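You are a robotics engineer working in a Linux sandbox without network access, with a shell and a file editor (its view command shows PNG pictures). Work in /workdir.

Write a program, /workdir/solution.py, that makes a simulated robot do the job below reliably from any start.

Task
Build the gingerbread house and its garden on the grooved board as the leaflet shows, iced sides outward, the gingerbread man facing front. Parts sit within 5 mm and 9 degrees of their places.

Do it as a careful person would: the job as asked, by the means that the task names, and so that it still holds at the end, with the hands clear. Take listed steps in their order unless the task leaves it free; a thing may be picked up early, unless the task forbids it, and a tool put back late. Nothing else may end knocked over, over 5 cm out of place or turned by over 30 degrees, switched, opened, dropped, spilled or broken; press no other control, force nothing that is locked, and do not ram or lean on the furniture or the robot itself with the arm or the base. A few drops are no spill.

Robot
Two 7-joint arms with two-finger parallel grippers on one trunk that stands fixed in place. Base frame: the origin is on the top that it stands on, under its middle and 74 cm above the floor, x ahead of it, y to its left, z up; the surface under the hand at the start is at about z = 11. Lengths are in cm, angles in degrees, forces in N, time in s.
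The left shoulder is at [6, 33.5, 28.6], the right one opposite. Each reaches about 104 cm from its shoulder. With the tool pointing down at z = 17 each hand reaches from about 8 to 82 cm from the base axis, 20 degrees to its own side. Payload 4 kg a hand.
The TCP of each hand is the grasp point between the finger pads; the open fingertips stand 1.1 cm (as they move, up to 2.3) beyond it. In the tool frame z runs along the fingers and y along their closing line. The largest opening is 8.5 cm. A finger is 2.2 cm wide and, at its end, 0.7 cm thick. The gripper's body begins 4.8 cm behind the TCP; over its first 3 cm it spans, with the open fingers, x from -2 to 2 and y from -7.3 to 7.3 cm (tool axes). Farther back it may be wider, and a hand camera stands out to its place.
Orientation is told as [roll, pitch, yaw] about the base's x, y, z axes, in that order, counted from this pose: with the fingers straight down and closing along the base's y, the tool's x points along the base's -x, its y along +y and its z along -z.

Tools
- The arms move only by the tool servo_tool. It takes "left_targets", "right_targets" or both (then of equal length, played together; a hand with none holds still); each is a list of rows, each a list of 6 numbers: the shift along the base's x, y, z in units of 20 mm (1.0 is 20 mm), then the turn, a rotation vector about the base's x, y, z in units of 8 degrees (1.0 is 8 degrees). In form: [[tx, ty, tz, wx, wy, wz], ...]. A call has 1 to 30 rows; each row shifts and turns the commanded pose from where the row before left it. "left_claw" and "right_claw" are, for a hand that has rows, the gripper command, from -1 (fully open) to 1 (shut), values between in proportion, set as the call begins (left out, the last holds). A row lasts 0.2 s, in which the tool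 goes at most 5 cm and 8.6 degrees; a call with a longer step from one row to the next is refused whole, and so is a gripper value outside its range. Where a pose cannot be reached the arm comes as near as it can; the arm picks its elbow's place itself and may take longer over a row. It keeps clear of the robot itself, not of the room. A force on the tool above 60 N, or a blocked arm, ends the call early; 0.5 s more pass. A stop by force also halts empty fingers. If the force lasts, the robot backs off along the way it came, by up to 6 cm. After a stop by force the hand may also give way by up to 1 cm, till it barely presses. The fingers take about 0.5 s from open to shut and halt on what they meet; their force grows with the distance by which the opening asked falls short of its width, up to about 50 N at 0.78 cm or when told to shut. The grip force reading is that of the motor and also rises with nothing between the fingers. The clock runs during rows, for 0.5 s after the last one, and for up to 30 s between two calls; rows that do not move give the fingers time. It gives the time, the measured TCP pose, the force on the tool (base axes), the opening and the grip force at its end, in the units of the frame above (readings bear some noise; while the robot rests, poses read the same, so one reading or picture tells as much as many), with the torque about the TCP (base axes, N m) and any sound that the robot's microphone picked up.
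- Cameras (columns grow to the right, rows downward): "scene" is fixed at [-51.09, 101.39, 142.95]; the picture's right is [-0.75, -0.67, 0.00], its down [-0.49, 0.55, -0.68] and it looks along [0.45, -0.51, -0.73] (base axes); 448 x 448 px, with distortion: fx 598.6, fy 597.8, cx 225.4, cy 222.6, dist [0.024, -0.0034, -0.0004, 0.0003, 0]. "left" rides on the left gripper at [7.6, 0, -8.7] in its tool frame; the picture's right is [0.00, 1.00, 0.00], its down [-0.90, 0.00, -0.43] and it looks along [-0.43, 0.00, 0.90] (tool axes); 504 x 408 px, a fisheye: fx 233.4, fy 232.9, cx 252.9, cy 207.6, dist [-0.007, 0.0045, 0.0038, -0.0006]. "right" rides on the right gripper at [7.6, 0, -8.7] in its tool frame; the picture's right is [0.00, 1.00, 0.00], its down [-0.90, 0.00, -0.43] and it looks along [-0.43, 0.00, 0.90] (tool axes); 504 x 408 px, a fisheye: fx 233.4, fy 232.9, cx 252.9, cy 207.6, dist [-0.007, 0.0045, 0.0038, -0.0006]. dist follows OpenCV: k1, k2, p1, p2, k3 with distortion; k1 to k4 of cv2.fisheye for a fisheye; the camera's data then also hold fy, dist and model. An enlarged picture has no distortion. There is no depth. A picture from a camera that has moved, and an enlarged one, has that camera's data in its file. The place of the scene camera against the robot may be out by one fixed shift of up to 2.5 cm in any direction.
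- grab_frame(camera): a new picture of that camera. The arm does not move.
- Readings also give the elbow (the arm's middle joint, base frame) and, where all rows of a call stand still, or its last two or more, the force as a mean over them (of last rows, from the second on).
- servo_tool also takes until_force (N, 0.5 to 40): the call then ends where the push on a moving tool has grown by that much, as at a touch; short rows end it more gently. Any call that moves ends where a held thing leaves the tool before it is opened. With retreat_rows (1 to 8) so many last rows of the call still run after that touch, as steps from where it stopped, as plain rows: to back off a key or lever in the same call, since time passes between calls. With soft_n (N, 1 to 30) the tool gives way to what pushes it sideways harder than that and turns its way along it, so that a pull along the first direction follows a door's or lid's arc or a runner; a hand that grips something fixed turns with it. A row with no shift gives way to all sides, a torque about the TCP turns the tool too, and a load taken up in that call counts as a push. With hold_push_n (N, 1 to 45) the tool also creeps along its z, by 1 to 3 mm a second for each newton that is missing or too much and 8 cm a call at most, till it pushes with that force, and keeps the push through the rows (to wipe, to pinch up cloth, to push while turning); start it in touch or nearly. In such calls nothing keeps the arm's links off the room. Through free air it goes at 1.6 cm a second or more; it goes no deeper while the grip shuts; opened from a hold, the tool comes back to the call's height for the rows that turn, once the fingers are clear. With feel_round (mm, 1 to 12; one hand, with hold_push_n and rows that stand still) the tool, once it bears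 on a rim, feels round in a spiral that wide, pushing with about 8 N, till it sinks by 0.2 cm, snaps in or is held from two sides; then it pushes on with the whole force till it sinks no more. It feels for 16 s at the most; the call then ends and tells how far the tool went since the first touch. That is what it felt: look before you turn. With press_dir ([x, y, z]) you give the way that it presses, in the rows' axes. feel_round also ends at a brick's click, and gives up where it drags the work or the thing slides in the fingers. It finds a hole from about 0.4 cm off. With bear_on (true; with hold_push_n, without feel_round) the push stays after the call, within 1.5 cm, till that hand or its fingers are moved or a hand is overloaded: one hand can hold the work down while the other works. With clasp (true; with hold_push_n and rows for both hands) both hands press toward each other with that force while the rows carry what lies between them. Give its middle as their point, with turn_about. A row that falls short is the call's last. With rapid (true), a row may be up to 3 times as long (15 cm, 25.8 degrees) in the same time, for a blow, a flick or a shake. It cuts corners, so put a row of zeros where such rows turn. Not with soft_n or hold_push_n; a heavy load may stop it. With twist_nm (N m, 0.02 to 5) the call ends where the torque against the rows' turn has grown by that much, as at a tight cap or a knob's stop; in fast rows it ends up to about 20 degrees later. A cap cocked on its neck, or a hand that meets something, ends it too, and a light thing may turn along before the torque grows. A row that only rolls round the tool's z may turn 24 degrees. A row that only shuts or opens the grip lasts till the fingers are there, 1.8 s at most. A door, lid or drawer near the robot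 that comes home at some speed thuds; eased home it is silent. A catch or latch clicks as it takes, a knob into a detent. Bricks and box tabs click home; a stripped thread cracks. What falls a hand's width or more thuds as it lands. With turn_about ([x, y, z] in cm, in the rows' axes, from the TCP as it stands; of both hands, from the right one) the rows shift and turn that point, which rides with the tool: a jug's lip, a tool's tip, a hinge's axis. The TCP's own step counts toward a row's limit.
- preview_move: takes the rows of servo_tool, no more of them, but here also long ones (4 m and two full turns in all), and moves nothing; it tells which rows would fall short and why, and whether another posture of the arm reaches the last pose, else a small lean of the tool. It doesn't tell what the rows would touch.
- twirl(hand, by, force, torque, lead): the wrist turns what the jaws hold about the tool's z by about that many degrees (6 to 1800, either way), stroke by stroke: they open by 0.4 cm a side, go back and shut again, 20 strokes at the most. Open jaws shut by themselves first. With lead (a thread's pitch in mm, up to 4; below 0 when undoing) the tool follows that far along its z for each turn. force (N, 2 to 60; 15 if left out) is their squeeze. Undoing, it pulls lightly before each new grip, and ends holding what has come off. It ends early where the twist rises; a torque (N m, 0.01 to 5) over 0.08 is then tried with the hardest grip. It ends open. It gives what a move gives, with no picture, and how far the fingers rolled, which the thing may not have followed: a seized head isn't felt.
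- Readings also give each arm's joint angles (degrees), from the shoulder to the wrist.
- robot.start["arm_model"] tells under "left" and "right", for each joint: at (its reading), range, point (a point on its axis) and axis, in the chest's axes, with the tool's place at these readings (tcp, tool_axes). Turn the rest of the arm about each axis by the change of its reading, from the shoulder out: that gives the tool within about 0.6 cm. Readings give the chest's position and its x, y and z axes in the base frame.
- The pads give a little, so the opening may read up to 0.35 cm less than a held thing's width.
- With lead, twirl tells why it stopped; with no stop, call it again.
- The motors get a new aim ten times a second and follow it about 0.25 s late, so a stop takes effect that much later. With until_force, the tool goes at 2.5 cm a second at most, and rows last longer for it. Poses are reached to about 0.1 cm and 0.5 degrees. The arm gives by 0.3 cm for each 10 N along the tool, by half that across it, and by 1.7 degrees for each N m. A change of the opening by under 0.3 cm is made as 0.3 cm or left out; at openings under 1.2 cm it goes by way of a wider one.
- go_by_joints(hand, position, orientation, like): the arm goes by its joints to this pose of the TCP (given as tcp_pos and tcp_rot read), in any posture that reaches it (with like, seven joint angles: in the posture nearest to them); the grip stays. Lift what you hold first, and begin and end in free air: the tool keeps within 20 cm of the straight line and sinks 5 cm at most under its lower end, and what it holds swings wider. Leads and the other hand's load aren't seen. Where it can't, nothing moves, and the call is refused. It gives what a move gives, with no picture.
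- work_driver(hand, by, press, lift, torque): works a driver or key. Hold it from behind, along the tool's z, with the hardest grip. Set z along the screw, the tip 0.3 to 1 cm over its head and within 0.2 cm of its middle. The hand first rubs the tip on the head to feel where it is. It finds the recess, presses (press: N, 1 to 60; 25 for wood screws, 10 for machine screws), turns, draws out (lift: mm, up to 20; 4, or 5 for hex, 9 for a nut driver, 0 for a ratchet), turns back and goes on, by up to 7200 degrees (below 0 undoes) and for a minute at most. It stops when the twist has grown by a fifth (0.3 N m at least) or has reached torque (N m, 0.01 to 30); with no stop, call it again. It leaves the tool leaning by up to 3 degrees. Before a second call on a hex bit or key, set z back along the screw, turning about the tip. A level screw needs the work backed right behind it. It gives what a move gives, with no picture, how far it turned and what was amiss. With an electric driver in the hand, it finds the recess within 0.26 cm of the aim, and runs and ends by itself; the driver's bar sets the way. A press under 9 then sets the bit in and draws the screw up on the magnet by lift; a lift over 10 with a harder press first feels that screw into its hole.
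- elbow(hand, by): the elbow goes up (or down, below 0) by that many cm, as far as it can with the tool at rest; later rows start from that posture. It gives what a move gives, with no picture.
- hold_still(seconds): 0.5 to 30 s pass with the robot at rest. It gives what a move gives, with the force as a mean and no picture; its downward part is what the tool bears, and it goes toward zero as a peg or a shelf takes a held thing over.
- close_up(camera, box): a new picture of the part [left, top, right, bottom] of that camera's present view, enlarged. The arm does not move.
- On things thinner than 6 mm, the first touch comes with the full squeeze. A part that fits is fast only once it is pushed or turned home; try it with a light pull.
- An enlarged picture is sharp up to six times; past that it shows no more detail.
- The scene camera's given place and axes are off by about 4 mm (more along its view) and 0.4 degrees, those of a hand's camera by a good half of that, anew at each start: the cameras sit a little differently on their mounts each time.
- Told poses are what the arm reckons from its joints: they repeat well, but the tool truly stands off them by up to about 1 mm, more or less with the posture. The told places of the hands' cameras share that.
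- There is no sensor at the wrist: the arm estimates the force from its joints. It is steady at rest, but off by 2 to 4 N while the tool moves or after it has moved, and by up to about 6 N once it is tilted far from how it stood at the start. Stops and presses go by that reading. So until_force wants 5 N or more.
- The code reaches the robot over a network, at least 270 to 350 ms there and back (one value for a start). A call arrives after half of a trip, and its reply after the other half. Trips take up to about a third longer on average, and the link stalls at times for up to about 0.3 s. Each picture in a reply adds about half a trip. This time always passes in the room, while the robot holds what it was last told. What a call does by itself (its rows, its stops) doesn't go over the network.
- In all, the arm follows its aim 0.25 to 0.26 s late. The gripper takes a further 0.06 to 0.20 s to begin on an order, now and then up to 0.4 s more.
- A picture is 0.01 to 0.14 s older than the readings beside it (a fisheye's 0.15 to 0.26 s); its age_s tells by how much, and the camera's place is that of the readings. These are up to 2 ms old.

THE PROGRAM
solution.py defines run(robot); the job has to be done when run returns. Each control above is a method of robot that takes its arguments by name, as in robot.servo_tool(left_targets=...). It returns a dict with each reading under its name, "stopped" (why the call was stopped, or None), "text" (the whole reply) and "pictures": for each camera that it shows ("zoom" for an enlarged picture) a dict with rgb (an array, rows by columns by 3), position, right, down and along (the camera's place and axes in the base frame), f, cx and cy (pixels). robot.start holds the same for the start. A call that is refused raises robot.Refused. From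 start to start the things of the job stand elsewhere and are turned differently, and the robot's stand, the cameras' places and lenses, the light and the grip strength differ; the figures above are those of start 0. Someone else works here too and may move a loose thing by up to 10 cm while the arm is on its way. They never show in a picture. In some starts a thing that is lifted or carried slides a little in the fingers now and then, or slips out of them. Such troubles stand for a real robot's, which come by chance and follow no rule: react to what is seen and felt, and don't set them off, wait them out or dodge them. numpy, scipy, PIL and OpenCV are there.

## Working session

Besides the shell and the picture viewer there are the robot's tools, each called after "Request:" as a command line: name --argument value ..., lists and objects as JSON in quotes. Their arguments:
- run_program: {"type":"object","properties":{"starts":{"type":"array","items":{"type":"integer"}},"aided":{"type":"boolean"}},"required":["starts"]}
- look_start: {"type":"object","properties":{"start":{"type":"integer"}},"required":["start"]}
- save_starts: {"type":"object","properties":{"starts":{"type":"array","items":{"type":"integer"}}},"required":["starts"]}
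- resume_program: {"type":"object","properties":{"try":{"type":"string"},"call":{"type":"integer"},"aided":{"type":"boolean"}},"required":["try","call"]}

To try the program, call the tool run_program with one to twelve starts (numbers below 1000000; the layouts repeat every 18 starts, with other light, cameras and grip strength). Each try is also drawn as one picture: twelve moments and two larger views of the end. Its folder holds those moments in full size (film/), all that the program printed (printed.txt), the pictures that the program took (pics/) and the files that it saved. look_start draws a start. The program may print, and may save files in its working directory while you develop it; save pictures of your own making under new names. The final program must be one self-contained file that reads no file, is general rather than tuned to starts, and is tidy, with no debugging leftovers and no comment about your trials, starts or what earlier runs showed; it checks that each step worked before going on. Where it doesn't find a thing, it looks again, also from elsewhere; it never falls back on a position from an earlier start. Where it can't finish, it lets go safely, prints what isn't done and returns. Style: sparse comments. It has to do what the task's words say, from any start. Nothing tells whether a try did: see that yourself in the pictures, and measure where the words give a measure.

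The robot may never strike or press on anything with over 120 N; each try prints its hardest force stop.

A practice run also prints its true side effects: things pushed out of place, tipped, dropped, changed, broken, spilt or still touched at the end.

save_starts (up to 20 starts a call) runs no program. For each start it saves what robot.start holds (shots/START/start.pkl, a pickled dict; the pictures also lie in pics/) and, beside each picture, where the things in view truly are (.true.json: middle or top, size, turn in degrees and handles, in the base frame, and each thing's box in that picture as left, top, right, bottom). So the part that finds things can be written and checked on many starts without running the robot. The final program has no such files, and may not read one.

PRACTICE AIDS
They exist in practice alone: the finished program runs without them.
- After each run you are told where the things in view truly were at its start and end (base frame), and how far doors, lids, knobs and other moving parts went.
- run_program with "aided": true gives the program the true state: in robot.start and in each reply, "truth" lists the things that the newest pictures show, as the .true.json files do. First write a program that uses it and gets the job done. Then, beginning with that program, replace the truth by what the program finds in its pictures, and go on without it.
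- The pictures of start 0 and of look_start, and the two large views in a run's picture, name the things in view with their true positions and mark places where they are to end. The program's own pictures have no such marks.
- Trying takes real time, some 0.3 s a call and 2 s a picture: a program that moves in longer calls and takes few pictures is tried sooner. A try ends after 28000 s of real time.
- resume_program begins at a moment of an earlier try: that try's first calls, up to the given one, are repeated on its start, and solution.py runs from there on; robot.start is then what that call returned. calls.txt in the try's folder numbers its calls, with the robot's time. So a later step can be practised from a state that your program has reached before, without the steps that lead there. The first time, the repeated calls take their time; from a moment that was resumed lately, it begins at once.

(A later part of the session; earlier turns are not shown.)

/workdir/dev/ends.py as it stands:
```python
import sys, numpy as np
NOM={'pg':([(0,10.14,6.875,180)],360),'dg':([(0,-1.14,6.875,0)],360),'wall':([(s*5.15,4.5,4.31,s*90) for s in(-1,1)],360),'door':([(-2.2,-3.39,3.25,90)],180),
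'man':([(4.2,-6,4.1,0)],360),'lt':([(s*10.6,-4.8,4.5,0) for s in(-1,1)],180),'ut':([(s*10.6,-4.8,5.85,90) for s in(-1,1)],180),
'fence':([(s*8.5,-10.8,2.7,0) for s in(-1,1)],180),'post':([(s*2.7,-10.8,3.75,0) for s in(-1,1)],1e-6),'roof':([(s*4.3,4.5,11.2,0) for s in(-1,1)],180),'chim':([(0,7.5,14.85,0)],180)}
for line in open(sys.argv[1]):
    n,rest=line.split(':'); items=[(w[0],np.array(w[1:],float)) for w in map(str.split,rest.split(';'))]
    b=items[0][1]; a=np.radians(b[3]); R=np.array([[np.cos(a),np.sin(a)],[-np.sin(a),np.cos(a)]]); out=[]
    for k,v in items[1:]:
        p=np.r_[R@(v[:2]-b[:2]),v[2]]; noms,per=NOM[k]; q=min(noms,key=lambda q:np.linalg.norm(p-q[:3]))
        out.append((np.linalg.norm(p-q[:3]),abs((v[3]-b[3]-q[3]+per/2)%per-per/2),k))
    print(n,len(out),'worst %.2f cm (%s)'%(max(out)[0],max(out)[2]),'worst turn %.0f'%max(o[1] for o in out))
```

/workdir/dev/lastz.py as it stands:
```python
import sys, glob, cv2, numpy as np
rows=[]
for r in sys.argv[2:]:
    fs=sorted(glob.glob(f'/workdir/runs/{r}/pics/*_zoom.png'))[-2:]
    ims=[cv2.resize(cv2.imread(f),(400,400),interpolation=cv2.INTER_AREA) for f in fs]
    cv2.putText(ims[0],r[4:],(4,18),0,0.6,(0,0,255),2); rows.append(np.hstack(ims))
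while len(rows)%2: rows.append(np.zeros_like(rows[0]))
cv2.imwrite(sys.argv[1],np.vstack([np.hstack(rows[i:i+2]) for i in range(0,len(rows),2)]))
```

View /workdir/dev/a.png

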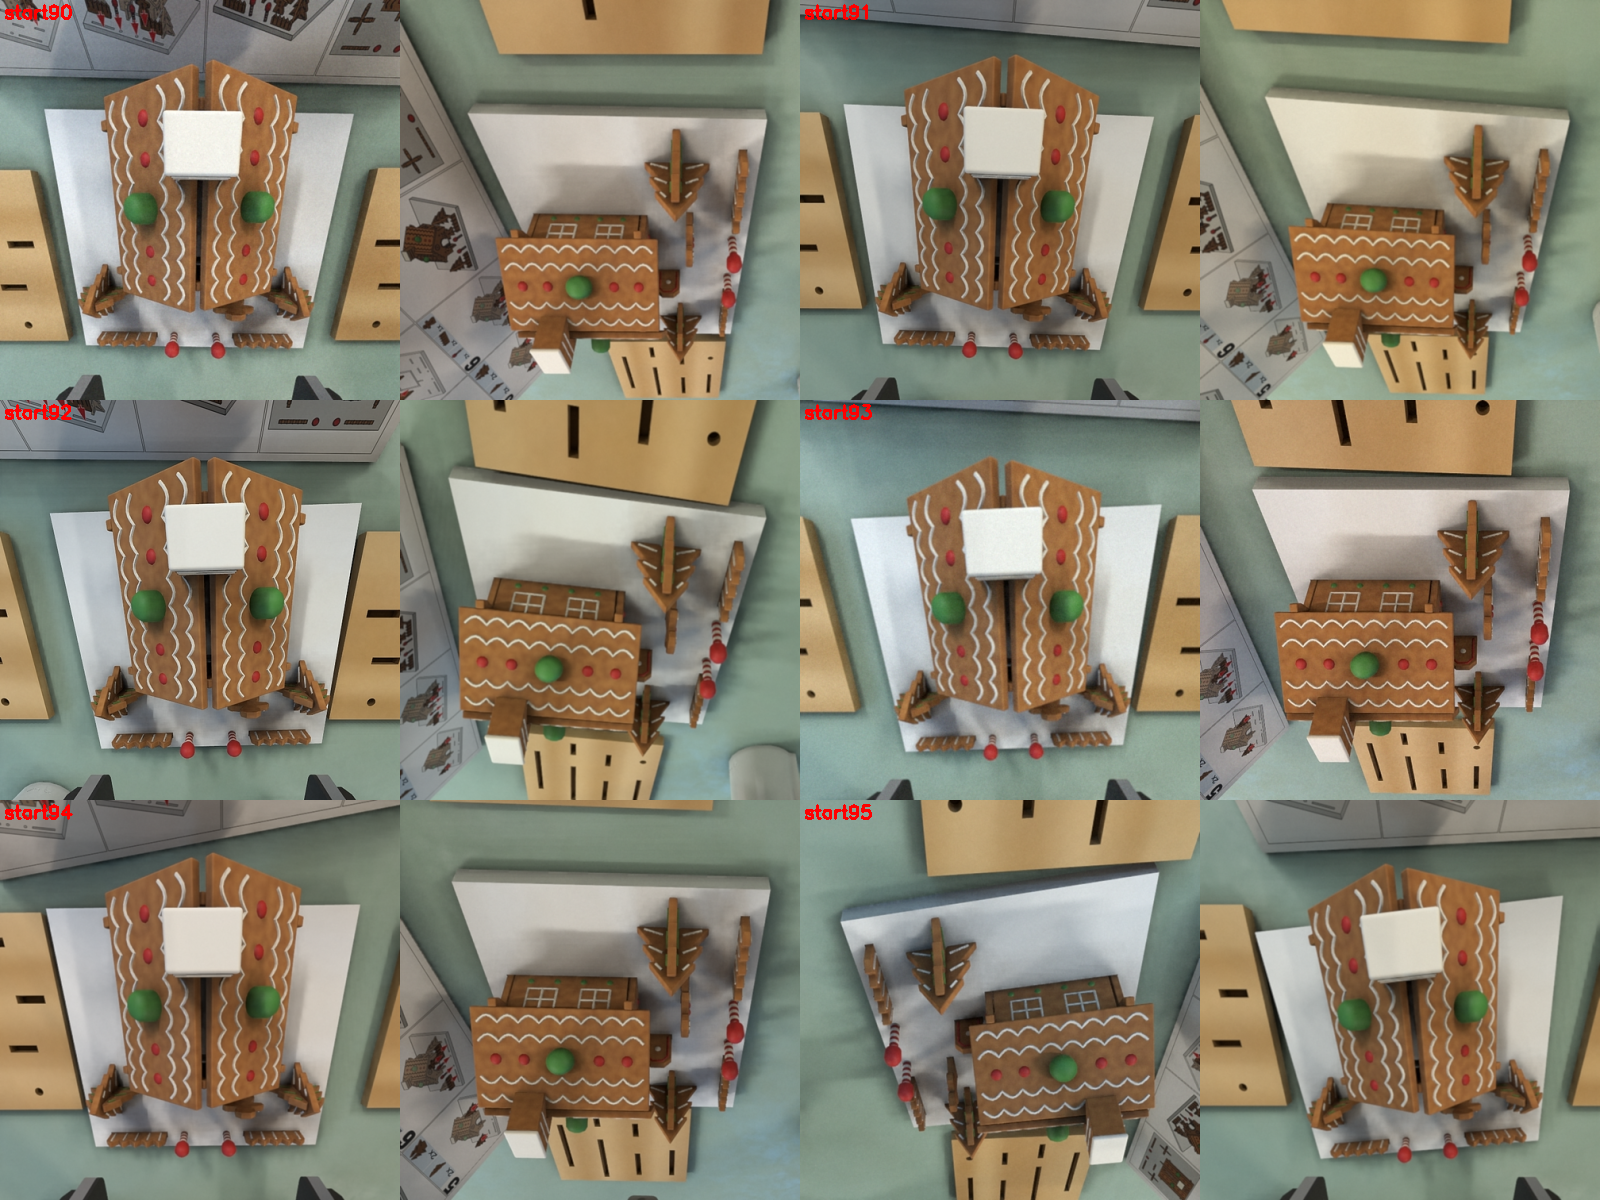

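View /workdir/dev/b.png

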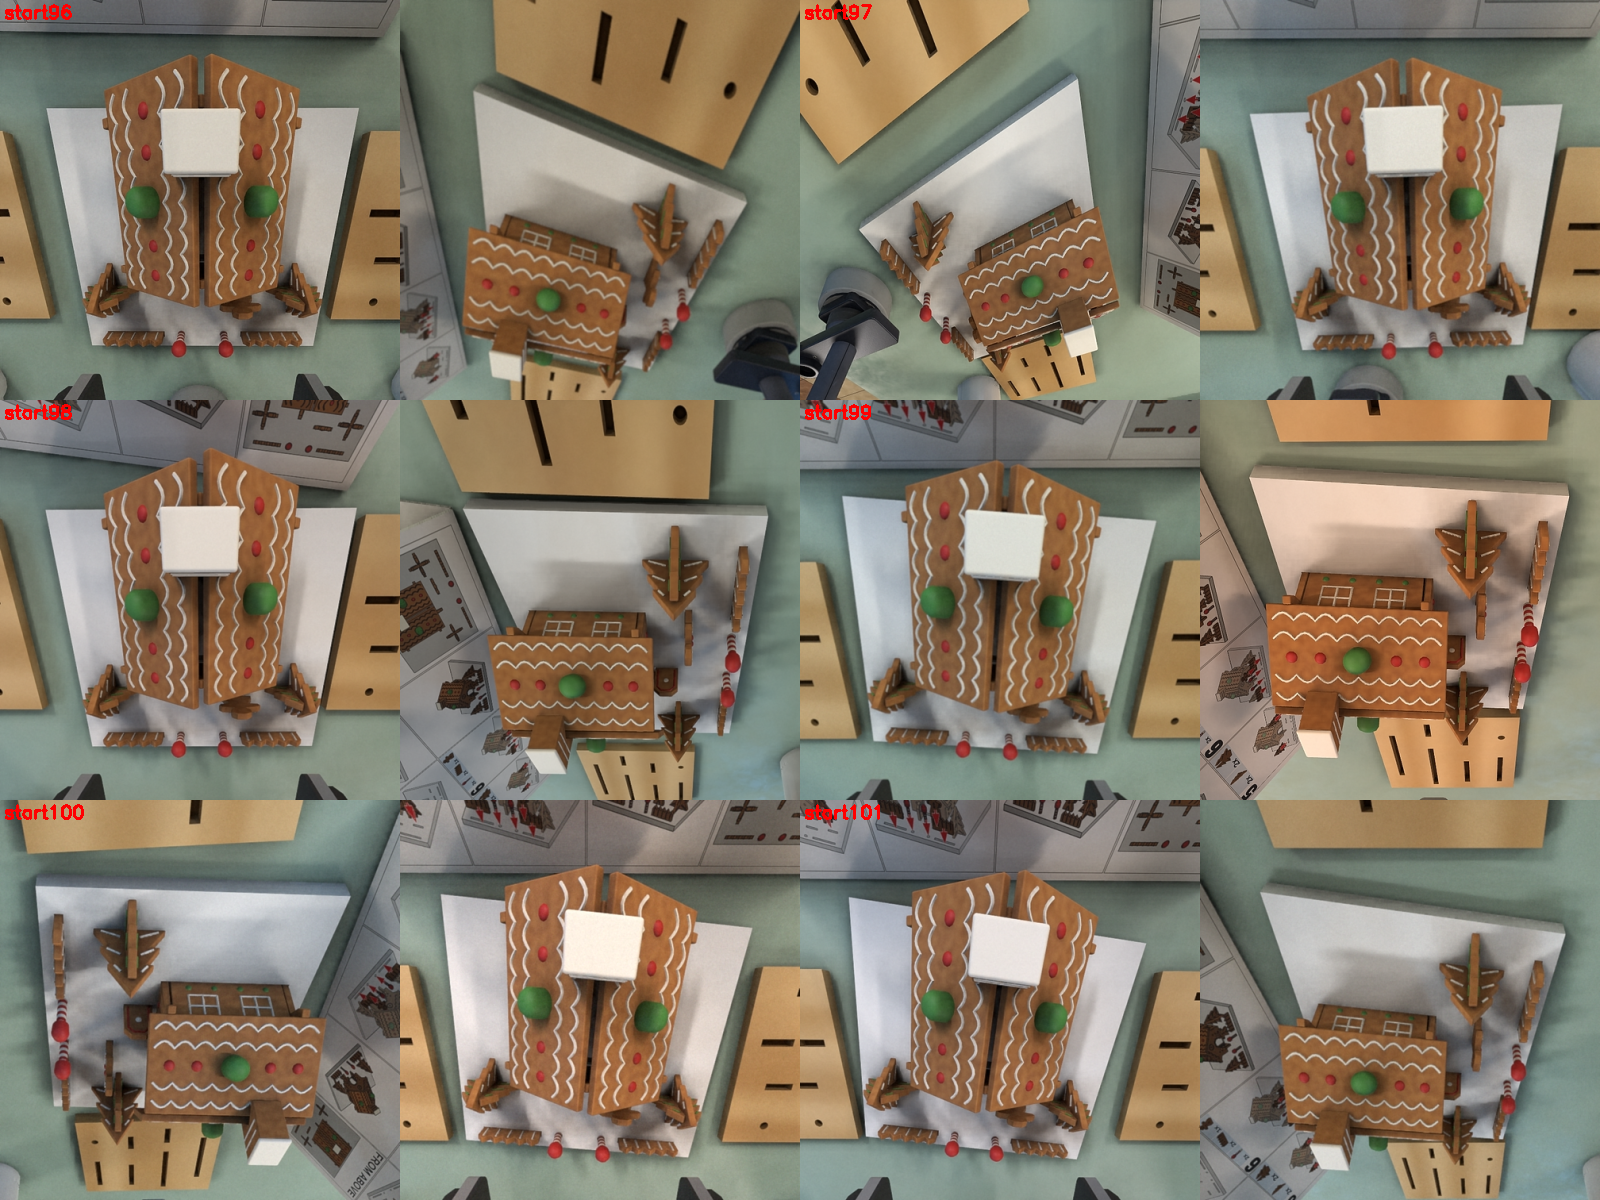

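```bash
cd /workdir; cmp solution.py dev/clean027.py && echo same
```

```text
same
```

Request:
run_program --starts '[102,103,104,105,106,107,1008,2017,3026,4035,5044,6053]'

```text
start 102: the program ran to its end; ended at 785 s after 477 calls; force stops 0; side effects: none; picture: runs/028_start102/film.png
truly, at the start (base frame, cm): grooved board middle [32.5, 2.3, 0.9], turned -85.0 degrees; doorway gable middle [43.5, 28.5, 6.7], turned -90.0 degrees; plain gable middle [43.5, -26.5, 6.7], turned -90.0 degrees; biscuit door middle [38.5, 21.7, 3.1], turned -90.0 degrees; gingerbread man middle [38.5, -20.3, 3.9], turned -90.0 degrees; window wall middle [38.5, 31.7, 4.1], turned -90.0 degrees; lower tree half middle [33.5, 23.9, 4.3], turned -90.0 degrees; upper tree half middle [33.5, 33.1, 4.4], turned -90.0 degrees; biscuit fence middle [28.5, 32.5, 2.5], turned -90.0 degrees; candy post middle [44.5, 42.3, 3.2], turned -58.0 degrees; window wall middle [38.5, -29.7, 4.1], turned -90.0 degrees; lower tree half middle [33.5, -21.9, 4.3], turned -90.0 degrees; upper tree half middle [33.5, -31.1, 4.4], turned -90.0 degrees; biscuit fence middle [28.5, -30.5, 2.5], turned -90.0 degrees; candy post middle [40.6, -40.4, 3.2], turned 158.0 degrees; roof panel middle [26.4, 51.4, 1.3], turned 23.0 degrees
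truly, at the end (base frame, cm): grooved board middle [32.5, 2.3, 0.9], turned -85.0 degrees; doorway gable middle [31.4, 2.2, 6.9], turned -85.0 degrees; plain gable middle [42.6, 3.1, 6.9], turned 95.0 degrees; biscuit door middle [28.9, 4.2, 3.3], turned -176.0 degrees; gingerbread man middle [26.9, -2.4, 4.1], turned -86.0 degrees; window wall middle [36.6, 7.8, 4.3], turned -175.0 degrees; lower tree half middle [26.8, 12.4, 4.5], turned -85.0 degrees; upper tree half middle [26.8, 12.4, 5.8], turned -175.0 degrees; biscuit fence middle [21.0, 9.9, 2.7], turned -85.0 degrees; candy post middle [21.5, 4.1, 3.8], turned -114.0 degrees; window wall middle [37.5, -2.4, 4.3], turned 4.0 degrees; lower tree half middle [28.6, -8.7, 4.5], turned -85.0 degrees; upper tree half middle [28.7, -8.7, 5.8], turned -176.0 degrees; biscuit fence middle [22.5, -7.1, 2.7], turned -85.0 degrees; candy post middle [21.9, -1.3, 3.8], turned -138.0 degrees; roof panel middle [36.5, 6.9, 11.2], turned -85.0 degrees
The house and its garden are built.

start 103: the program ran to its end; ended at 865 s after 490 calls; force stops 0; side effects: none; picture: runs/028_start103/film.png
truly, at the start (base frame, cm): grooved board middle [28.7, -3.5, 0.9], turned -91.0 degrees; doorway gable middle [38.5, 23.5, 6.7], turned -90.0 degrees; plain gable middle [38.5, -31.5, 6.7], turned -90.0 degrees; biscuit door middle [33.5, 16.7, 3.1], turned -90.0 degrees; gingerbread man middle [33.5, -25.3, 3.9], turned -90.0 degrees; window wall middle [33.5, 26.7, 4.1], turned -90.0 degrees; lower tree half middle [28.5, 18.9, 4.3], turned -90.0 degrees; upper tree half middle [28.5, 28.1, 4.4], turned -90.0 degrees; biscuit fence middle [23.5, 27.5, 2.5], turned -90.0 degrees; candy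 post middle [44.6, 9.1, 3.2], turned -26.0 degrees; window wall middle [33.5, -34.7, 4.1], turned -90.0 degrees; lower tree half middle [28.5, -26.9, 4.3], turned -90.0 degrees; upper tree half middle [28.5, -36.1, 4.4], turned -90.0 degrees; biscuit fence middle [23.5, -35.5, 2.5], turned -90.0 degrees; candy post middle [20.6, -53.5, 3.2], turned -99.0 degrees; roof panel middle [20.8, 43.7, 1.3], turned 158.0 degrees
truly, at the end (base frame, cm): grooved board middle [28.7, -3.5, 0.9], turned -91.0 degrees; doorway gable middle [27.5, -3.5, 6.9], turned -91.0 degrees; plain gable middle [38.9, -3.7, 6.9], turned 89.0 degrees; biscuit door middle [25.4, -1.2, 3.3], turned 179.0 degrees; gingerbread man middle [22.6, -7.6, 4.1], turned -91.0 degrees; window wall middle [33.4, 1.5, 4.3], turned 179.0 degrees; lower tree half middle [24.1, 7.2, 4.5], turned -91.0 degrees; upper tree half middle [24.1, 7.2, 5.8], turned -1.0 degrees; biscuit fence middle [18.1, 5.3, 2.7], turned -91.0 degrees; candy post middle [18.0, -0.5, 3.8], turned -55.0 degrees; lower tree half middle [23.7, -14.0, 4.5], turned -92.0 degrees; upper tree half middle [23.7, -13.9, 5.8], turned -2.0 degrees; biscuit fence middle [17.7, -11.8, 2.7], turned -91.0 degrees; candy post middle [17.9, -6.0, 3.8], turned -9.0 degrees; roof panel middle [33.1, -7.9, 11.2], turned -91.0 degrees; roof panel middle [33.3, 0.7, 11.2], turned -91.0 degrees
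The house and its garden are built.

start 104: the program ran to its end; ended at 940 s after 531 calls; force stops 0; side effects: none; picture: runs/028_start104/film.png
truly, at the start (base frame, cm): grooved board middle [21.2, -4.8, 0.9], turned -88.0 degrees; doorway gable middle [28.5, 23.5, 6.7], turned -90.0 degrees; plain gable middle [28.5, -31.5, 6.7], turned -90.0 degrees; biscuit door middle [23.5, 16.7, 3.1], turned -90.0 degrees; gingerbread man middle [23.5, -25.3, 3.9], turned -90.0 degrees; window wall middle [23.5, 26.7, 4.1], turned -90.0 degrees; lower tree half middle [18.5, 18.9, 4.3], turned -90.0 degrees; upper tree half middle [18.5, 28.1, 4.4], turned -90.0 degrees; biscuit fence middle [13.5, 27.5, 2.5], turned -90.0 degrees; candy post middle [20.9, 12.7, 3.2], turned 96.0 degrees; window wall middle [23.5, -34.7, 4.1], turned -90.0 degrees; lower tree half middle [18.5, -26.9, 4.3], turned -90.0 degrees; upper tree half middle [18.5, -36.1, 4.4], turned -90.0 degrees; biscuit fence middle [13.5, -35.5, 2.5], turned -90.0 degrees; candy post middle [28.9, -42.1, 3.2], turned 132.0 degrees; roof panel middle [21.1, 45.4, 1.3], turned -112.0 degrees
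truly, at the end (base frame, cm): grooved board middle [21.2, -4.8, 0.9], turned -88.0 degrees; doorway gable middle [20.0, -4.8, 6.9], turned -88.0 degrees; plain gable middle [31.4, -4.5, 6.9], turned 92.0 degrees; biscuit door middle [17.7, -2.7, 3.3], turned -178.0 degrees; gingerbread man middle [15.3, -9.2, 4.1], turned -88.0 degrees; window wall middle [25.9, -9.8, 4.3], turned 2.0 degrees; lower tree half middle [16.0, 5.6, 4.5], turned -88.0 degrees; upper tree half middle [16.7, -15.5, 5.8], turned 3.0 degrees; biscuit fence middle [10.1, 3.3, 2.7], turned 92.0 degrees; candy post middle [10.3, -2.5, 3.8], turned 158.0 degrees; lower tree half middle [16.8, -15.6, 4.5], turned -88.0 degrees; upper tree half middle [16.1, 5.7, 5.8], turned -178.0 degrees; biscuit fence middle [10.7, -13.7, 2.7], turned -88.0 degrees; candy post middle [10.5, -7.9, 3.8], turned -106.0 degrees; roof panel middle [25.3, -0.4, 11.2], turned 92.0 degrees; roof panel middle [26.1, -8.9, 11.2], turned -88.0 degrees
The house and its garden are built.

start 105: the program ran to its end; ended at 794 s after 489 calls; force stops 0; side effects: none; picture: runs/028_start105/film.png
truly, at the start (base frame, cm): grooved board middle [33.3, 16.3, 0.9], turned -93.0 degrees; doorway gable middle [38.5, 43.5, 6.7], turned -90.0 degrees; plain gable middle [38.5, -11.5, 6.7], turned -90.0 degrees; biscuit door middle [33.5, 36.7, 3.1], turned -90.0 degrees; gingerbread man middle [33.5, -5.3, 3.9], turned -90.0 degrees; window wall middle [33.5, 46.7, 4.1], turned -90.0 degrees; lower tree half middle [28.5, 38.9, 4.3], turned -90.0 degrees; upper tree half middle [28.5, 48.1, 4.4], turned -90.0 degrees; biscuit fence middle [23.5, 47.5, 2.5], turned -90.0 degrees; candy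 post middle [19.5, 59.4, 3.2], turned -174.0 degrees; window wall middle [33.5, -14.7, 4.1], turned -90.0 degrees; lower tree half middle [28.5, -6.9, 4.3], turned -90.0 degrees; upper tree half middle [28.5, -16.1, 4.4], turned -90.0 degrees; biscuit fence middle [23.5, -15.5, 2.5], turned -90.0 degrees; candy post middle [9.0, 19.0, 3.2], turned -46.0 degrees; roof panel middle [6.2, 47.5, 1.3], turned 155.0 degrees
truly, at the end (base frame, cm): grooved board middle [33.3, 16.3, 0.9], turned -93.0 degrees; doorway gable middle [32.1, 16.3, 6.9], turned -93.0 degrees; plain gable middle [43.4, 15.7, 6.9], turned 87.0 degrees; biscuit door middle [30.0, 18.6, 3.3], turned 177.0 degrees; gingerbread man middle [27.1, 12.4, 4.1], turned -93.0 degrees; lower tree half middle [29.0, 27.1, 4.5], turned 87.0 degrees; upper tree half middle [29.0, 27.1, 5.8], turned 177.0 degrees; biscuit fence middle [22.9, 25.3, 2.7], turned 87.0 degrees; candy post middle [22.6, 19.5, 3.8], turned 64.0 degrees; window wall middle [37.6, 10.9, 4.3], turned -3.0 degrees; lower tree half middle [27.9, 5.9, 4.5], turned -92.0 degrees; upper tree half middle [28.0, 5.9, 5.8], turned 177.0 degrees; biscuit fence middle [22.1, 8.3, 2.7], turned -93.0 degrees; candy post middle [22.3, 14.1, 3.8], turned -20.0 degrees; roof panel middle [38.0, 20.3, 11.2], turned 87.0 degrees; roof panel middle [37.6, 11.7, 11.2], turned 87.0 degrees
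The house and its garden are built.

start 106: the program ran to its end; ended at 746 s after 454 calls; force stops 0; side effects: none; picture: runs/028_start106/film.png
truly, at the start (base frame, cm): grooved board middle [37.9, -9.7, 0.9], turned -91.0 degrees; doorway gable middle [43.5, 18.5, 6.7], turned -90.0 degrees; plain gable middle [43.5, -36.5, 6.7], turned -90.0 degrees; biscuit door middle [38.5, 11.7, 3.1], turned -90.0 degrees; gingerbread man middle [38.5, -30.3, 3.9], turned -90.0 degrees; window wall middle [38.5, 21.7, 4.1], turned -90.0 degrees; lower tree half middle [33.5, 13.9, 4.3], turned -90.0 degrees; upper tree half middle [33.5, 23.1, 4.4], turned -90.0 degrees; biscuit fence middle [28.5, 22.5, 2.5], turned -90.0 degrees; candy post middle [55.6, 22.1, 3.2], turned 136.0 degrees; window wall middle [38.5, -39.7, 4.1], turned -90.0 degrees; lower tree half middle [33.5, -31.9, 4.3], turned -90.0 degrees; upper tree half middle [33.5, -41.1, 4.4], turned -90.0 degrees; biscuit fence middle [28.5, -40.5, 2.5], turned -90.0 degrees; candy post middle [21.7, -25.1, 3.2], turned 42.0 degrees; roof panel middle [21.9, 36.3, 1.3], turned -79.0 degrees
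truly, at the end (base frame, cm): grooved board middle [37.9, -9.7, 0.9], turned -91.0 degrees; doorway gable middle [36.7, -9.7, 6.9], turned -91.0 degrees; plain gable middle [48.1, -9.9, 6.9], turned 89.0 degrees; biscuit door middle [34.5, -7.5, 3.3], turned 179.0 degrees; gingerbread man middle [31.8, -13.8, 4.1], turned -91.0 degrees; window wall middle [42.5, -4.7, 4.3], turned 179.0 degrees; lower tree half middle [33.2, 0.9, 4.5], turned -91.0 degrees; upper tree half middle [33.2, 0.9, 5.8], turned -1.0 degrees; biscuit fence middle [27.2, -1.0, 2.7], turned -91.0 degrees; candy post middle [27.2, -6.9, 3.8], turned 75.0 degrees; lower tree half middle [32.9, -20.3, 4.5], turned -91.0 degrees; upper tree half middle [32.9, -20.2, 5.8], turned -1.0 degrees; biscuit fence middle [27.0, -18.1, 2.7], turned 89.0 degrees; candy post middle [27.0, -12.2, 3.8], turned 70.0 degrees; roof panel middle [42.4, -5.5, 11.2], turned -91.0 degrees; roof panel middle [42.3, -14.1, 11.2], turned -91.0 degrees
The house and its garden are built.

start 107: the program ran to its end; ended at 822 s after 504 calls; force stops 0; side effects: none; picture: runs/028_start107/film.png
truly, at the start (base frame, cm): grooved board middle [32.3, 5.1, 0.9], turned -96.0 degrees; doorway gable middle [38.5, 33.5, 6.7], turned -90.0 degrees; plain gable middle [38.5, -21.5, 6.7], turned -90.0 degrees; biscuit door middle [33.5, 26.7, 3.1], turned -90.0 degrees; gingerbread man middle [33.5, -15.3, 3.9], turned -90.0 degrees; window wall middle [33.5, 36.7, 4.1], turned -90.0 degrees; lower tree half middle [28.5, 28.9, 4.3], turned -90.0 degrees; upper tree half middle [28.5, 38.1, 4.4], turned -90.0 degrees; biscuit fence middle [23.5, 37.5, 2.5], turned -90.0 degrees; candy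 post middle [51.3, 35.7, 3.2], turned 56.0 degrees; window wall middle [33.5, -24.7, 4.1], turned -90.0 degrees; lower tree half middle [28.5, -16.9, 4.3], turned -90.0 degrees; upper tree half middle [28.5, -26.1, 4.4], turned -90.0 degrees; biscuit fence middle [23.5, -25.5, 2.5], turned -90.0 degrees; candy post middle [15.7, -10.6, 3.2], turned -159.0 degrees; roof panel middle [43.6, 54.2, 1.3], turned 46.0 degrees
truly, at the end (base frame, cm): grooved board middle [32.3, 5.1, 0.9], turned -96.0 degrees; doorway gable middle [31.2, 5.2, 6.9], turned -96.0 degrees; plain gable middle [42.4, 4.1, 6.9], turned 85.0 degrees; biscuit door middle [29.1, 7.6, 3.3], turned 174.0 degrees; gingerbread man middle [25.9, 1.5, 4.1], turned -96.0 degrees; window wall middle [37.4, 9.8, 4.3], turned 175.0 degrees; lower tree half middle [28.5, 16.1, 4.5], turned -96.0 degrees; upper tree half middle [28.5, 16.2, 5.8], turned 174.0 degrees; biscuit fence middle [22.3, 14.7, 2.7], turned 84.0 degrees; candy post middle [21.8, 8.8, 3.8], turned -10.0 degrees; window wall middle [36.4, -0.4, 4.3], turned -6.0 degrees; lower tree half middle [26.5, -5.0, 4.5], turned -96.0 degrees; upper tree half middle [26.5, -5.0, 5.8], turned 174.0 degrees; biscuit fence middle [20.7, -2.3, 2.7], turned -96.0 degrees; candy post middle [21.3, 3.5, 3.8], turned -164.0 degrees; roof panel middle [37.2, 8.9, 11.2], turned -95.0 degrees
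The house and its garden are built.

start 1008: the program ran to its end; ended at 833 s after 471 calls; force stops 0; side effects: none; picture: runs/028_start1008/film.png
truly, at the start (base frame, cm): grooved board middle [37.9, 1.7, 0.9], turned -91.0 degrees; doorway gable middle [43.5, 28.5, 6.7], turned -90.0 degrees; plain gable middle [43.5, -26.5, 6.7], turned -90.0 degrees; biscuit door middle [38.5, 21.7, 3.1], turned -90.0 degrees; gingerbread man middle [38.5, -20.3, 3.9], turned -90.0 degrees; window wall middle [38.5, 31.7, 4.1], turned -90.0 degrees; lower tree half middle [33.5, 23.9, 4.3], turned -90.0 degrees; upper tree half middle [33.5, 33.1, 4.4], turned -90.0 degrees; biscuit fence middle [28.5, 32.5, 2.5], turned -90.0 degrees; candy post middle [15.1, 23.5, 3.2], turned -112.0 degrees; window wall middle [38.5, -29.7, 4.1], turned -90.0 degrees; lower tree half middle [33.5, -21.9, 4.3], turned -90.0 degrees; upper tree half middle [33.5, -31.1, 4.4], turned -90.0 degrees; biscuit fence middle [28.5, -30.5, 2.5], turned -90.0 degrees; candy post middle [17.4, 8.3, 3.2], turned 29.0 degrees; roof panel middle [36.3, 48.7, 1.3], turned -36.0 degrees
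truly, at the end (base frame, cm): grooved board middle [37.9, 1.7, 0.9], turned -91.0 degrees; doorway gable middle [36.8, 1.7, 6.9], turned -91.0 degrees; plain gable middle [48.1, 1.5, 6.9], turned 89.0 degrees; biscuit door middle [34.5, 3.9, 3.3], turned 179.0 degrees; gingerbread man middle [31.8, -2.4, 4.1], turned -91.0 degrees; window wall middle [42.4, 6.7, 4.3], turned 179.0 degrees; lower tree half middle [33.3, 12.4, 4.5], turned -91.0 degrees; upper tree half middle [33.3, 12.4, 5.8], turned 179.0 degrees; biscuit fence middle [27.2, 10.4, 2.7], turned -91.0 degrees; candy post middle [27.1, -0.9, 3.8], turned -142.0 degrees; window wall middle [42.4, -3.5, 4.3], turned -1.0 degrees; lower tree half middle [32.9, -8.8, 4.5], turned -91.0 degrees; upper tree half middle [32.9, -8.8, 5.8], turned 179.0 degrees; biscuit fence middle [26.9, -6.6, 2.7], turned -91.0 degrees; candy post middle [27.1, 4.6, 3.8], turned 29.0 degrees; roof panel middle [42.4, 5.9, 11.2], turned -91.0 degrees
The house and its garden are built.

start 2017: the program ran to its end; ended at 791 s after 461 calls; force stops 0; side effects: none; picture: runs/028_start2017/film.png
truly, at the start (base frame, cm): grooved board middle [33.5, 22.1, 0.9], turned -92.0 degrees; doorway gable middle [43.5, 48.5, 6.7], turned -90.0 degrees; plain gable middle [43.5, -6.5, 6.7], turned -90.0 degrees; biscuit door middle [38.5, 41.7, 3.1], turned -90.0 degrees; gingerbread man middle [38.5, -0.3, 3.9], turned -90.0 degrees; window wall middle [38.5, 51.7, 4.1], turned -90.0 degrees; lower tree half middle [33.5, 43.9, 4.3], turned -90.0 degrees; upper tree half middle [33.5, 53.1, 4.4], turned -90.0 degrees; biscuit fence middle [28.5, 52.5, 2.5], turned -90.0 degrees; candy post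 middle [38.5, 60.3, 3.2], turned 134.0 degrees; window wall middle [38.5, -9.7, 4.1], turned -90.0 degrees; lower tree half middle [33.5, -1.9, 4.3], turned -90.0 degrees; upper tree half middle [33.5, -11.1, 4.4], turned -90.0 degrees; biscuit fence middle [28.5, -10.5, 2.5], turned -90.0 degrees; candy post middle [54.4, -4.5, 3.2], turned 85.0 degrees; roof panel middle [14.6, 65.8, 1.3], turned -90.0 degrees
truly, at the end (base frame, cm): grooved board middle [33.5, 22.1, 0.9], turned -92.0 degrees; doorway gable middle [32.3, 22.1, 6.9], turned -91.0 degrees; plain gable middle [43.6, 21.8, 6.9], turned 89.0 degrees; biscuit door middle [30.1, 24.4, 3.3], turned 179.0 degrees; gingerbread man middle [27.3, 18.1, 4.1], turned -91.0 degrees; window wall middle [38.2, 27.1, 4.3], turned 179.0 degrees; lower tree half middle [28.9, 32.8, 4.5], turned -91.0 degrees; upper tree half middle [28.9, 32.8, 5.8], turned 179.0 degrees; biscuit fence middle [22.9, 30.9, 2.7], turned -92.0 degrees; candy post middle [22.7, 25.0, 3.8], turned 42.0 degrees; window wall middle [37.9, 16.8, 4.3], turned -1.0 degrees; lower tree half middle [28.4, 11.6, 4.5], turned -91.0 degrees; upper tree half middle [28.3, 11.6, 5.8], turned 179.0 degrees; biscuit fence middle [22.4, 13.8, 2.7], turned -92.0 degrees; candy post middle [22.6, 19.7, 3.8], turned 53.0 degrees; roof panel middle [38.0, 26.2, 11.2], turned -92.0 degrees
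The house and its garden are built.

start 3026: the program ran to its end; ended at 957 s after 560 calls; force stops 0; side effects: none; picture: runs/028_start3026/film.png
truly, at the start (base frame, cm): grooved board middle [30.0, 8.5, 0.9], turned -88.0 degrees; doorway gable middle [38.5, 38.5, 6.7], turned -90.0 degrees; plain gable middle [38.5, -16.5, 6.7], turned -90.0 degrees; biscuit door middle [33.5, 31.7, 3.1], turned -90.0 degrees; gingerbread man middle [33.5, -10.3, 3.9], turned -90.0 degrees; window wall middle [33.5, 41.7, 4.1], turned -90.0 degrees; lower tree half middle [28.5, 33.9, 4.3], turned -90.0 degrees; upper tree half middle [28.5, 43.1, 4.4], turned -90.0 degrees; biscuit fence middle [23.5, 42.5, 2.5], turned -90.0 degrees; candy post middle [15.9, 28.8, 3.2], turned -32.0 degrees; window wall middle [33.5, -19.7, 4.1], turned -90.0 degrees; lower tree half middle [28.5, -11.9, 4.3], turned -90.0 degrees; upper tree half middle [28.5, -21.1, 4.4], turned -90.0 degrees; biscuit fence middle [23.5, -20.5, 2.5], turned -90.0 degrees; candy post middle [51.8, -10.8, 3.2], turned -47.0 degrees; roof panel middle [17.9, 59.1, 1.3], turned 146.0 degrees
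truly, at the end (base frame, cm): grooved board middle [30.0, 8.5, 0.9], turned -88.0 degrees; doorway gable middle [28.8, 8.5, 6.9], turned -88.0 degrees; plain gable middle [40.2, 8.8, 6.9], turned 92.0 degrees; biscuit door middle [26.5, 10.7, 3.3], turned -178.0 degrees; gingerbread man middle [24.1, 4.1, 4.1], turned -88.0 degrees; window wall middle [34.4, 13.8, 4.3], turned -178.0 degrees; lower tree half middle [24.9, 19.0, 4.5], turned 92.0 degrees; upper tree half middle [24.9, 19.0, 5.8], turned -178.0 degrees; biscuit fence middle [18.9, 16.8, 2.7], turned 92.0 degrees; candy post middle [19.1, 10.9, 3.8], turned -121.0 degrees; window wall middle [34.7, 3.5, 4.3], turned 2.0 degrees; lower tree half middle [25.5, -2.2, 4.5], turned -88.0 degrees; upper tree half middle [25.5, -2.2, 5.8], turned -178.0 degrees; biscuit fence middle [19.4, -0.3, 2.7], turned -88.0 degrees; candy post middle [19.3, 5.6, 3.8], turned -75.0 degrees; roof panel middle [34.5, 13.0, 11.2], turned 92.0 degrees
The house and its garden are built.

start 4035: the program ran to its end; ended at 755 s after 461 calls; force stops 0; side effects: none; picture: runs/028_start4035/film.png
truly, at the start (base frame, cm): grooved board middle [33.6, 9.2, 0.9], turned -88.0 degrees; doorway gable middle [43.5, 38.5, 6.7], turned -90.0 degrees; plain gable middle [43.5, -16.5, 6.7], turned -90.0 degrees; biscuit door middle [38.5, 31.7, 3.1], turned -90.0 degrees; gingerbread man middle [38.5, -10.3, 3.9], turned -90.0 degrees; window wall middle [38.5, 41.7, 4.1], turned -90.0 degrees; lower tree half middle [33.5, 33.9, 4.3], turned -90.0 degrees; upper tree half middle [33.5, 43.1, 4.4], turned -90.0 degrees; biscuit fence middle [28.5, 42.5, 2.5], turned -90.0 degrees; candy post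 middle [45.9, 28.2, 3.2], turned -32.0 degrees; window wall middle [38.5, -19.7, 4.1], turned -90.0 degrees; lower tree half middle [33.5, -11.9, 4.3], turned -90.0 degrees; upper tree half middle [33.5, -21.1, 4.4], turned -90.0 degrees; biscuit fence middle [28.5, -20.5, 2.5], turned -90.0 degrees; candy post middle [55.7, -16.7, 3.2], turned -8.0 degrees; roof panel middle [33.7, 59.6, 1.3], turned 75.0 degrees
truly, at the end (base frame, cm): grooved board middle [33.6, 9.2, 0.9], turned -88.0 degrees; doorway gable middle [32.4, 9.1, 6.9], turned -88.0 degrees; plain gable middle [43.7, 9.5, 6.9], turned 92.0 degrees; biscuit door middle [30.1, 11.3, 3.3], turned -178.0 degrees; gingerbread man middle [27.7, 4.7, 4.1], turned -88.0 degrees; window wall middle [37.9, 14.5, 4.3], turned -178.0 degrees; lower tree half middle [28.4, 19.6, 4.5], turned -88.0 degrees; upper tree half middle [28.4, 19.6, 5.8], turned -178.0 degrees; biscuit fence middle [22.4, 17.3, 2.7], turned 92.0 degrees; candy post middle [22.7, 11.5, 3.8], turned -89.0 degrees; window wall middle [38.3, 4.2, 4.3], turned 2.0 degrees; lower tree half middle [29.1, -1.6, 4.5], turned -88.0 degrees; upper tree half middle [29.1, -1.6, 5.8], turned -178.0 degrees; biscuit fence middle [23.1, 0.3, 2.7], turned -88.0 degrees; candy post middle [22.8, 6.1, 3.8], turned 53.0 degrees; roof panel middle [38.0, 13.6, 11.2], turned 92.0 degrees
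The house and its garden are built.

start 5044: the program ran to its end; ended at 749 s after 455 calls; force stops 0; side effects: none; picture: runs/028_start5044/film.png
truly, at the start (base frame, cm): grooved board middle [33.6, 13.5, 0.9], turned -90.0 degrees; doorway gable middle [43.5, 38.5, 6.7], turned -90.0 degrees; plain gable middle [43.5, -16.5, 6.7], turned -90.0 degrees; biscuit door middle [38.5, 31.7, 3.1], turned -90.0 degrees; gingerbread man middle [38.5, -10.3, 3.9], turned -90.0 degrees; window wall middle [38.5, 41.7, 4.1], turned -90.0 degrees; lower tree half middle [33.5, 33.9, 4.3], turned -90.0 degrees; upper tree half middle [33.5, 43.1, 4.4], turned -90.0 degrees; biscuit fence middle [28.5, 42.5, 2.5], turned -90.0 degrees; candy post middle [15.6, 46.3, 3.2], turned -4.0 degrees; window wall middle [38.5, -19.7, 4.1], turned -90.0 degrees; lower tree half middle [33.5, -11.9, 4.3], turned -90.0 degrees; upper tree half middle [33.5, -21.1, 4.4], turned -90.0 degrees; biscuit fence middle [28.5, -20.5, 2.5], turned -90.0 degrees; candy post middle [31.3, -6.1, 3.2], turned -27.0 degrees; roof panel middle [36.0, 61.4, 1.3], turned -15.0 degrees
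truly, at the end (base frame, cm): grooved board middle [33.6, 13.5, 0.9], turned -90.0 degrees; doorway gable middle [32.5, 13.4, 6.9], turned -90.0 degrees; plain gable middle [43.8, 13.5, 6.9], turned 90.0 degrees; biscuit door middle [30.2, 15.6, 3.3], turned -179.0 degrees; gingerbread man middle [27.6, 9.2, 4.1], turned -89.0 degrees; window wall middle [38.1, 18.6, 4.3], turned -180.0 degrees; lower tree half middle [28.7, 24.0, 4.5], turned -90.0 degrees; upper tree half middle [28.7, 24.0, 5.8], turned -179.0 degrees; biscuit fence middle [22.8, 21.9, 2.7], turned 90.0 degrees; candy post middle [22.8, 16.1, 3.8], turned 177.0 degrees; window wall middle [38.2, 8.4, 4.3], turned 0.0 degrees; lower tree half middle [28.9, 2.8, 4.5], turned -90.0 degrees; upper tree half middle [28.9, 2.8, 5.8], turned 180.0 degrees; biscuit fence middle [22.8, 4.9, 2.7], turned -90.0 degrees; candy post middle [22.8, 10.7, 3.8], turned -27.0 degrees; roof panel middle [38.1, 17.8, 11.2], turned -90.0 degrees
The house and its garden are built.

start 6053: the program ran to its end; ended at 775 s after 454 calls; force stops 0; side effects: none; picture: runs/028_start6053/film.png
truly, at the start (base frame, cm): grooved board middle [32.6, 12.4, 0.9], turned -85.0 degrees; doorway gable middle [43.5, 38.5, 6.7], turned -90.0 degrees; plain gable middle [43.5, -16.5, 6.7], turned -90.0 degrees; biscuit door middle [38.5, 31.7, 3.1], turned -90.0 degrees; gingerbread man middle [38.5, -10.3, 3.9], turned -90.0 degrees; window wall middle [38.5, 41.7, 4.1], turned -90.0 degrees; lower tree half middle [33.5, 33.9, 4.3], turned -90.0 degrees; upper tree half middle [33.5, 43.1, 4.4], turned -90.0 degrees; biscuit fence middle [28.5, 42.5, 2.5], turned -90.0 degrees; candy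 post middle [42.4, 48.9, 3.2], turned -118.0 degrees; window wall middle [38.5, -19.7, 4.1], turned -90.0 degrees; lower tree half middle [33.5, -11.9, 4.3], turned -90.0 degrees; upper tree half middle [33.5, -21.1, 4.4], turned -90.0 degrees; biscuit fence middle [28.5, -20.5, 2.5], turned -90.0 degrees; candy post middle [14.5, -14.1, 3.2], turned -88.0 degrees; roof panel middle [39.2, 61.2, 1.3], turned 44.0 degrees
truly, at the end (base frame, cm): grooved board middle [32.6, 12.4, 0.9], turned -85.0 degrees; doorway gable middle [31.4, 12.3, 6.9], turned -84.0 degrees; plain gable middle [42.7, 13.3, 6.9], turned 96.0 degrees; biscuit door middle [29.0, 14.2, 3.3], turned -174.0 degrees; gingerbread man middle [27.0, 7.6, 4.1], turned -84.0 degrees; window wall middle [36.6, 17.9, 4.3], turned -174.0 degrees; lower tree half middle [26.8, 22.5, 4.5], turned -84.0 degrees; upper tree half middle [26.9, 22.4, 5.8], turned -175.0 degrees; biscuit fence middle [21.1, 19.8, 2.7], turned 95.0 degrees; candy post middle [21.6, 14.0, 3.8], turned 156.0 degrees; window wall middle [37.6, 7.7, 4.3], turned 5.0 degrees; lower tree half middle [28.8, 1.3, 4.5], turned -84.0 degrees; upper tree half middle [28.9, 1.3, 5.8], turned -175.0 degrees; biscuit fence middle [22.6, 2.8, 2.7], turned -84.0 degrees; candy post middle [22.1, 8.6, 3.8], turned -112.0 degrees; roof panel middle [36.6, 17.1, 11.2], turned -85.0 degrees
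The house and its garden are built.
```

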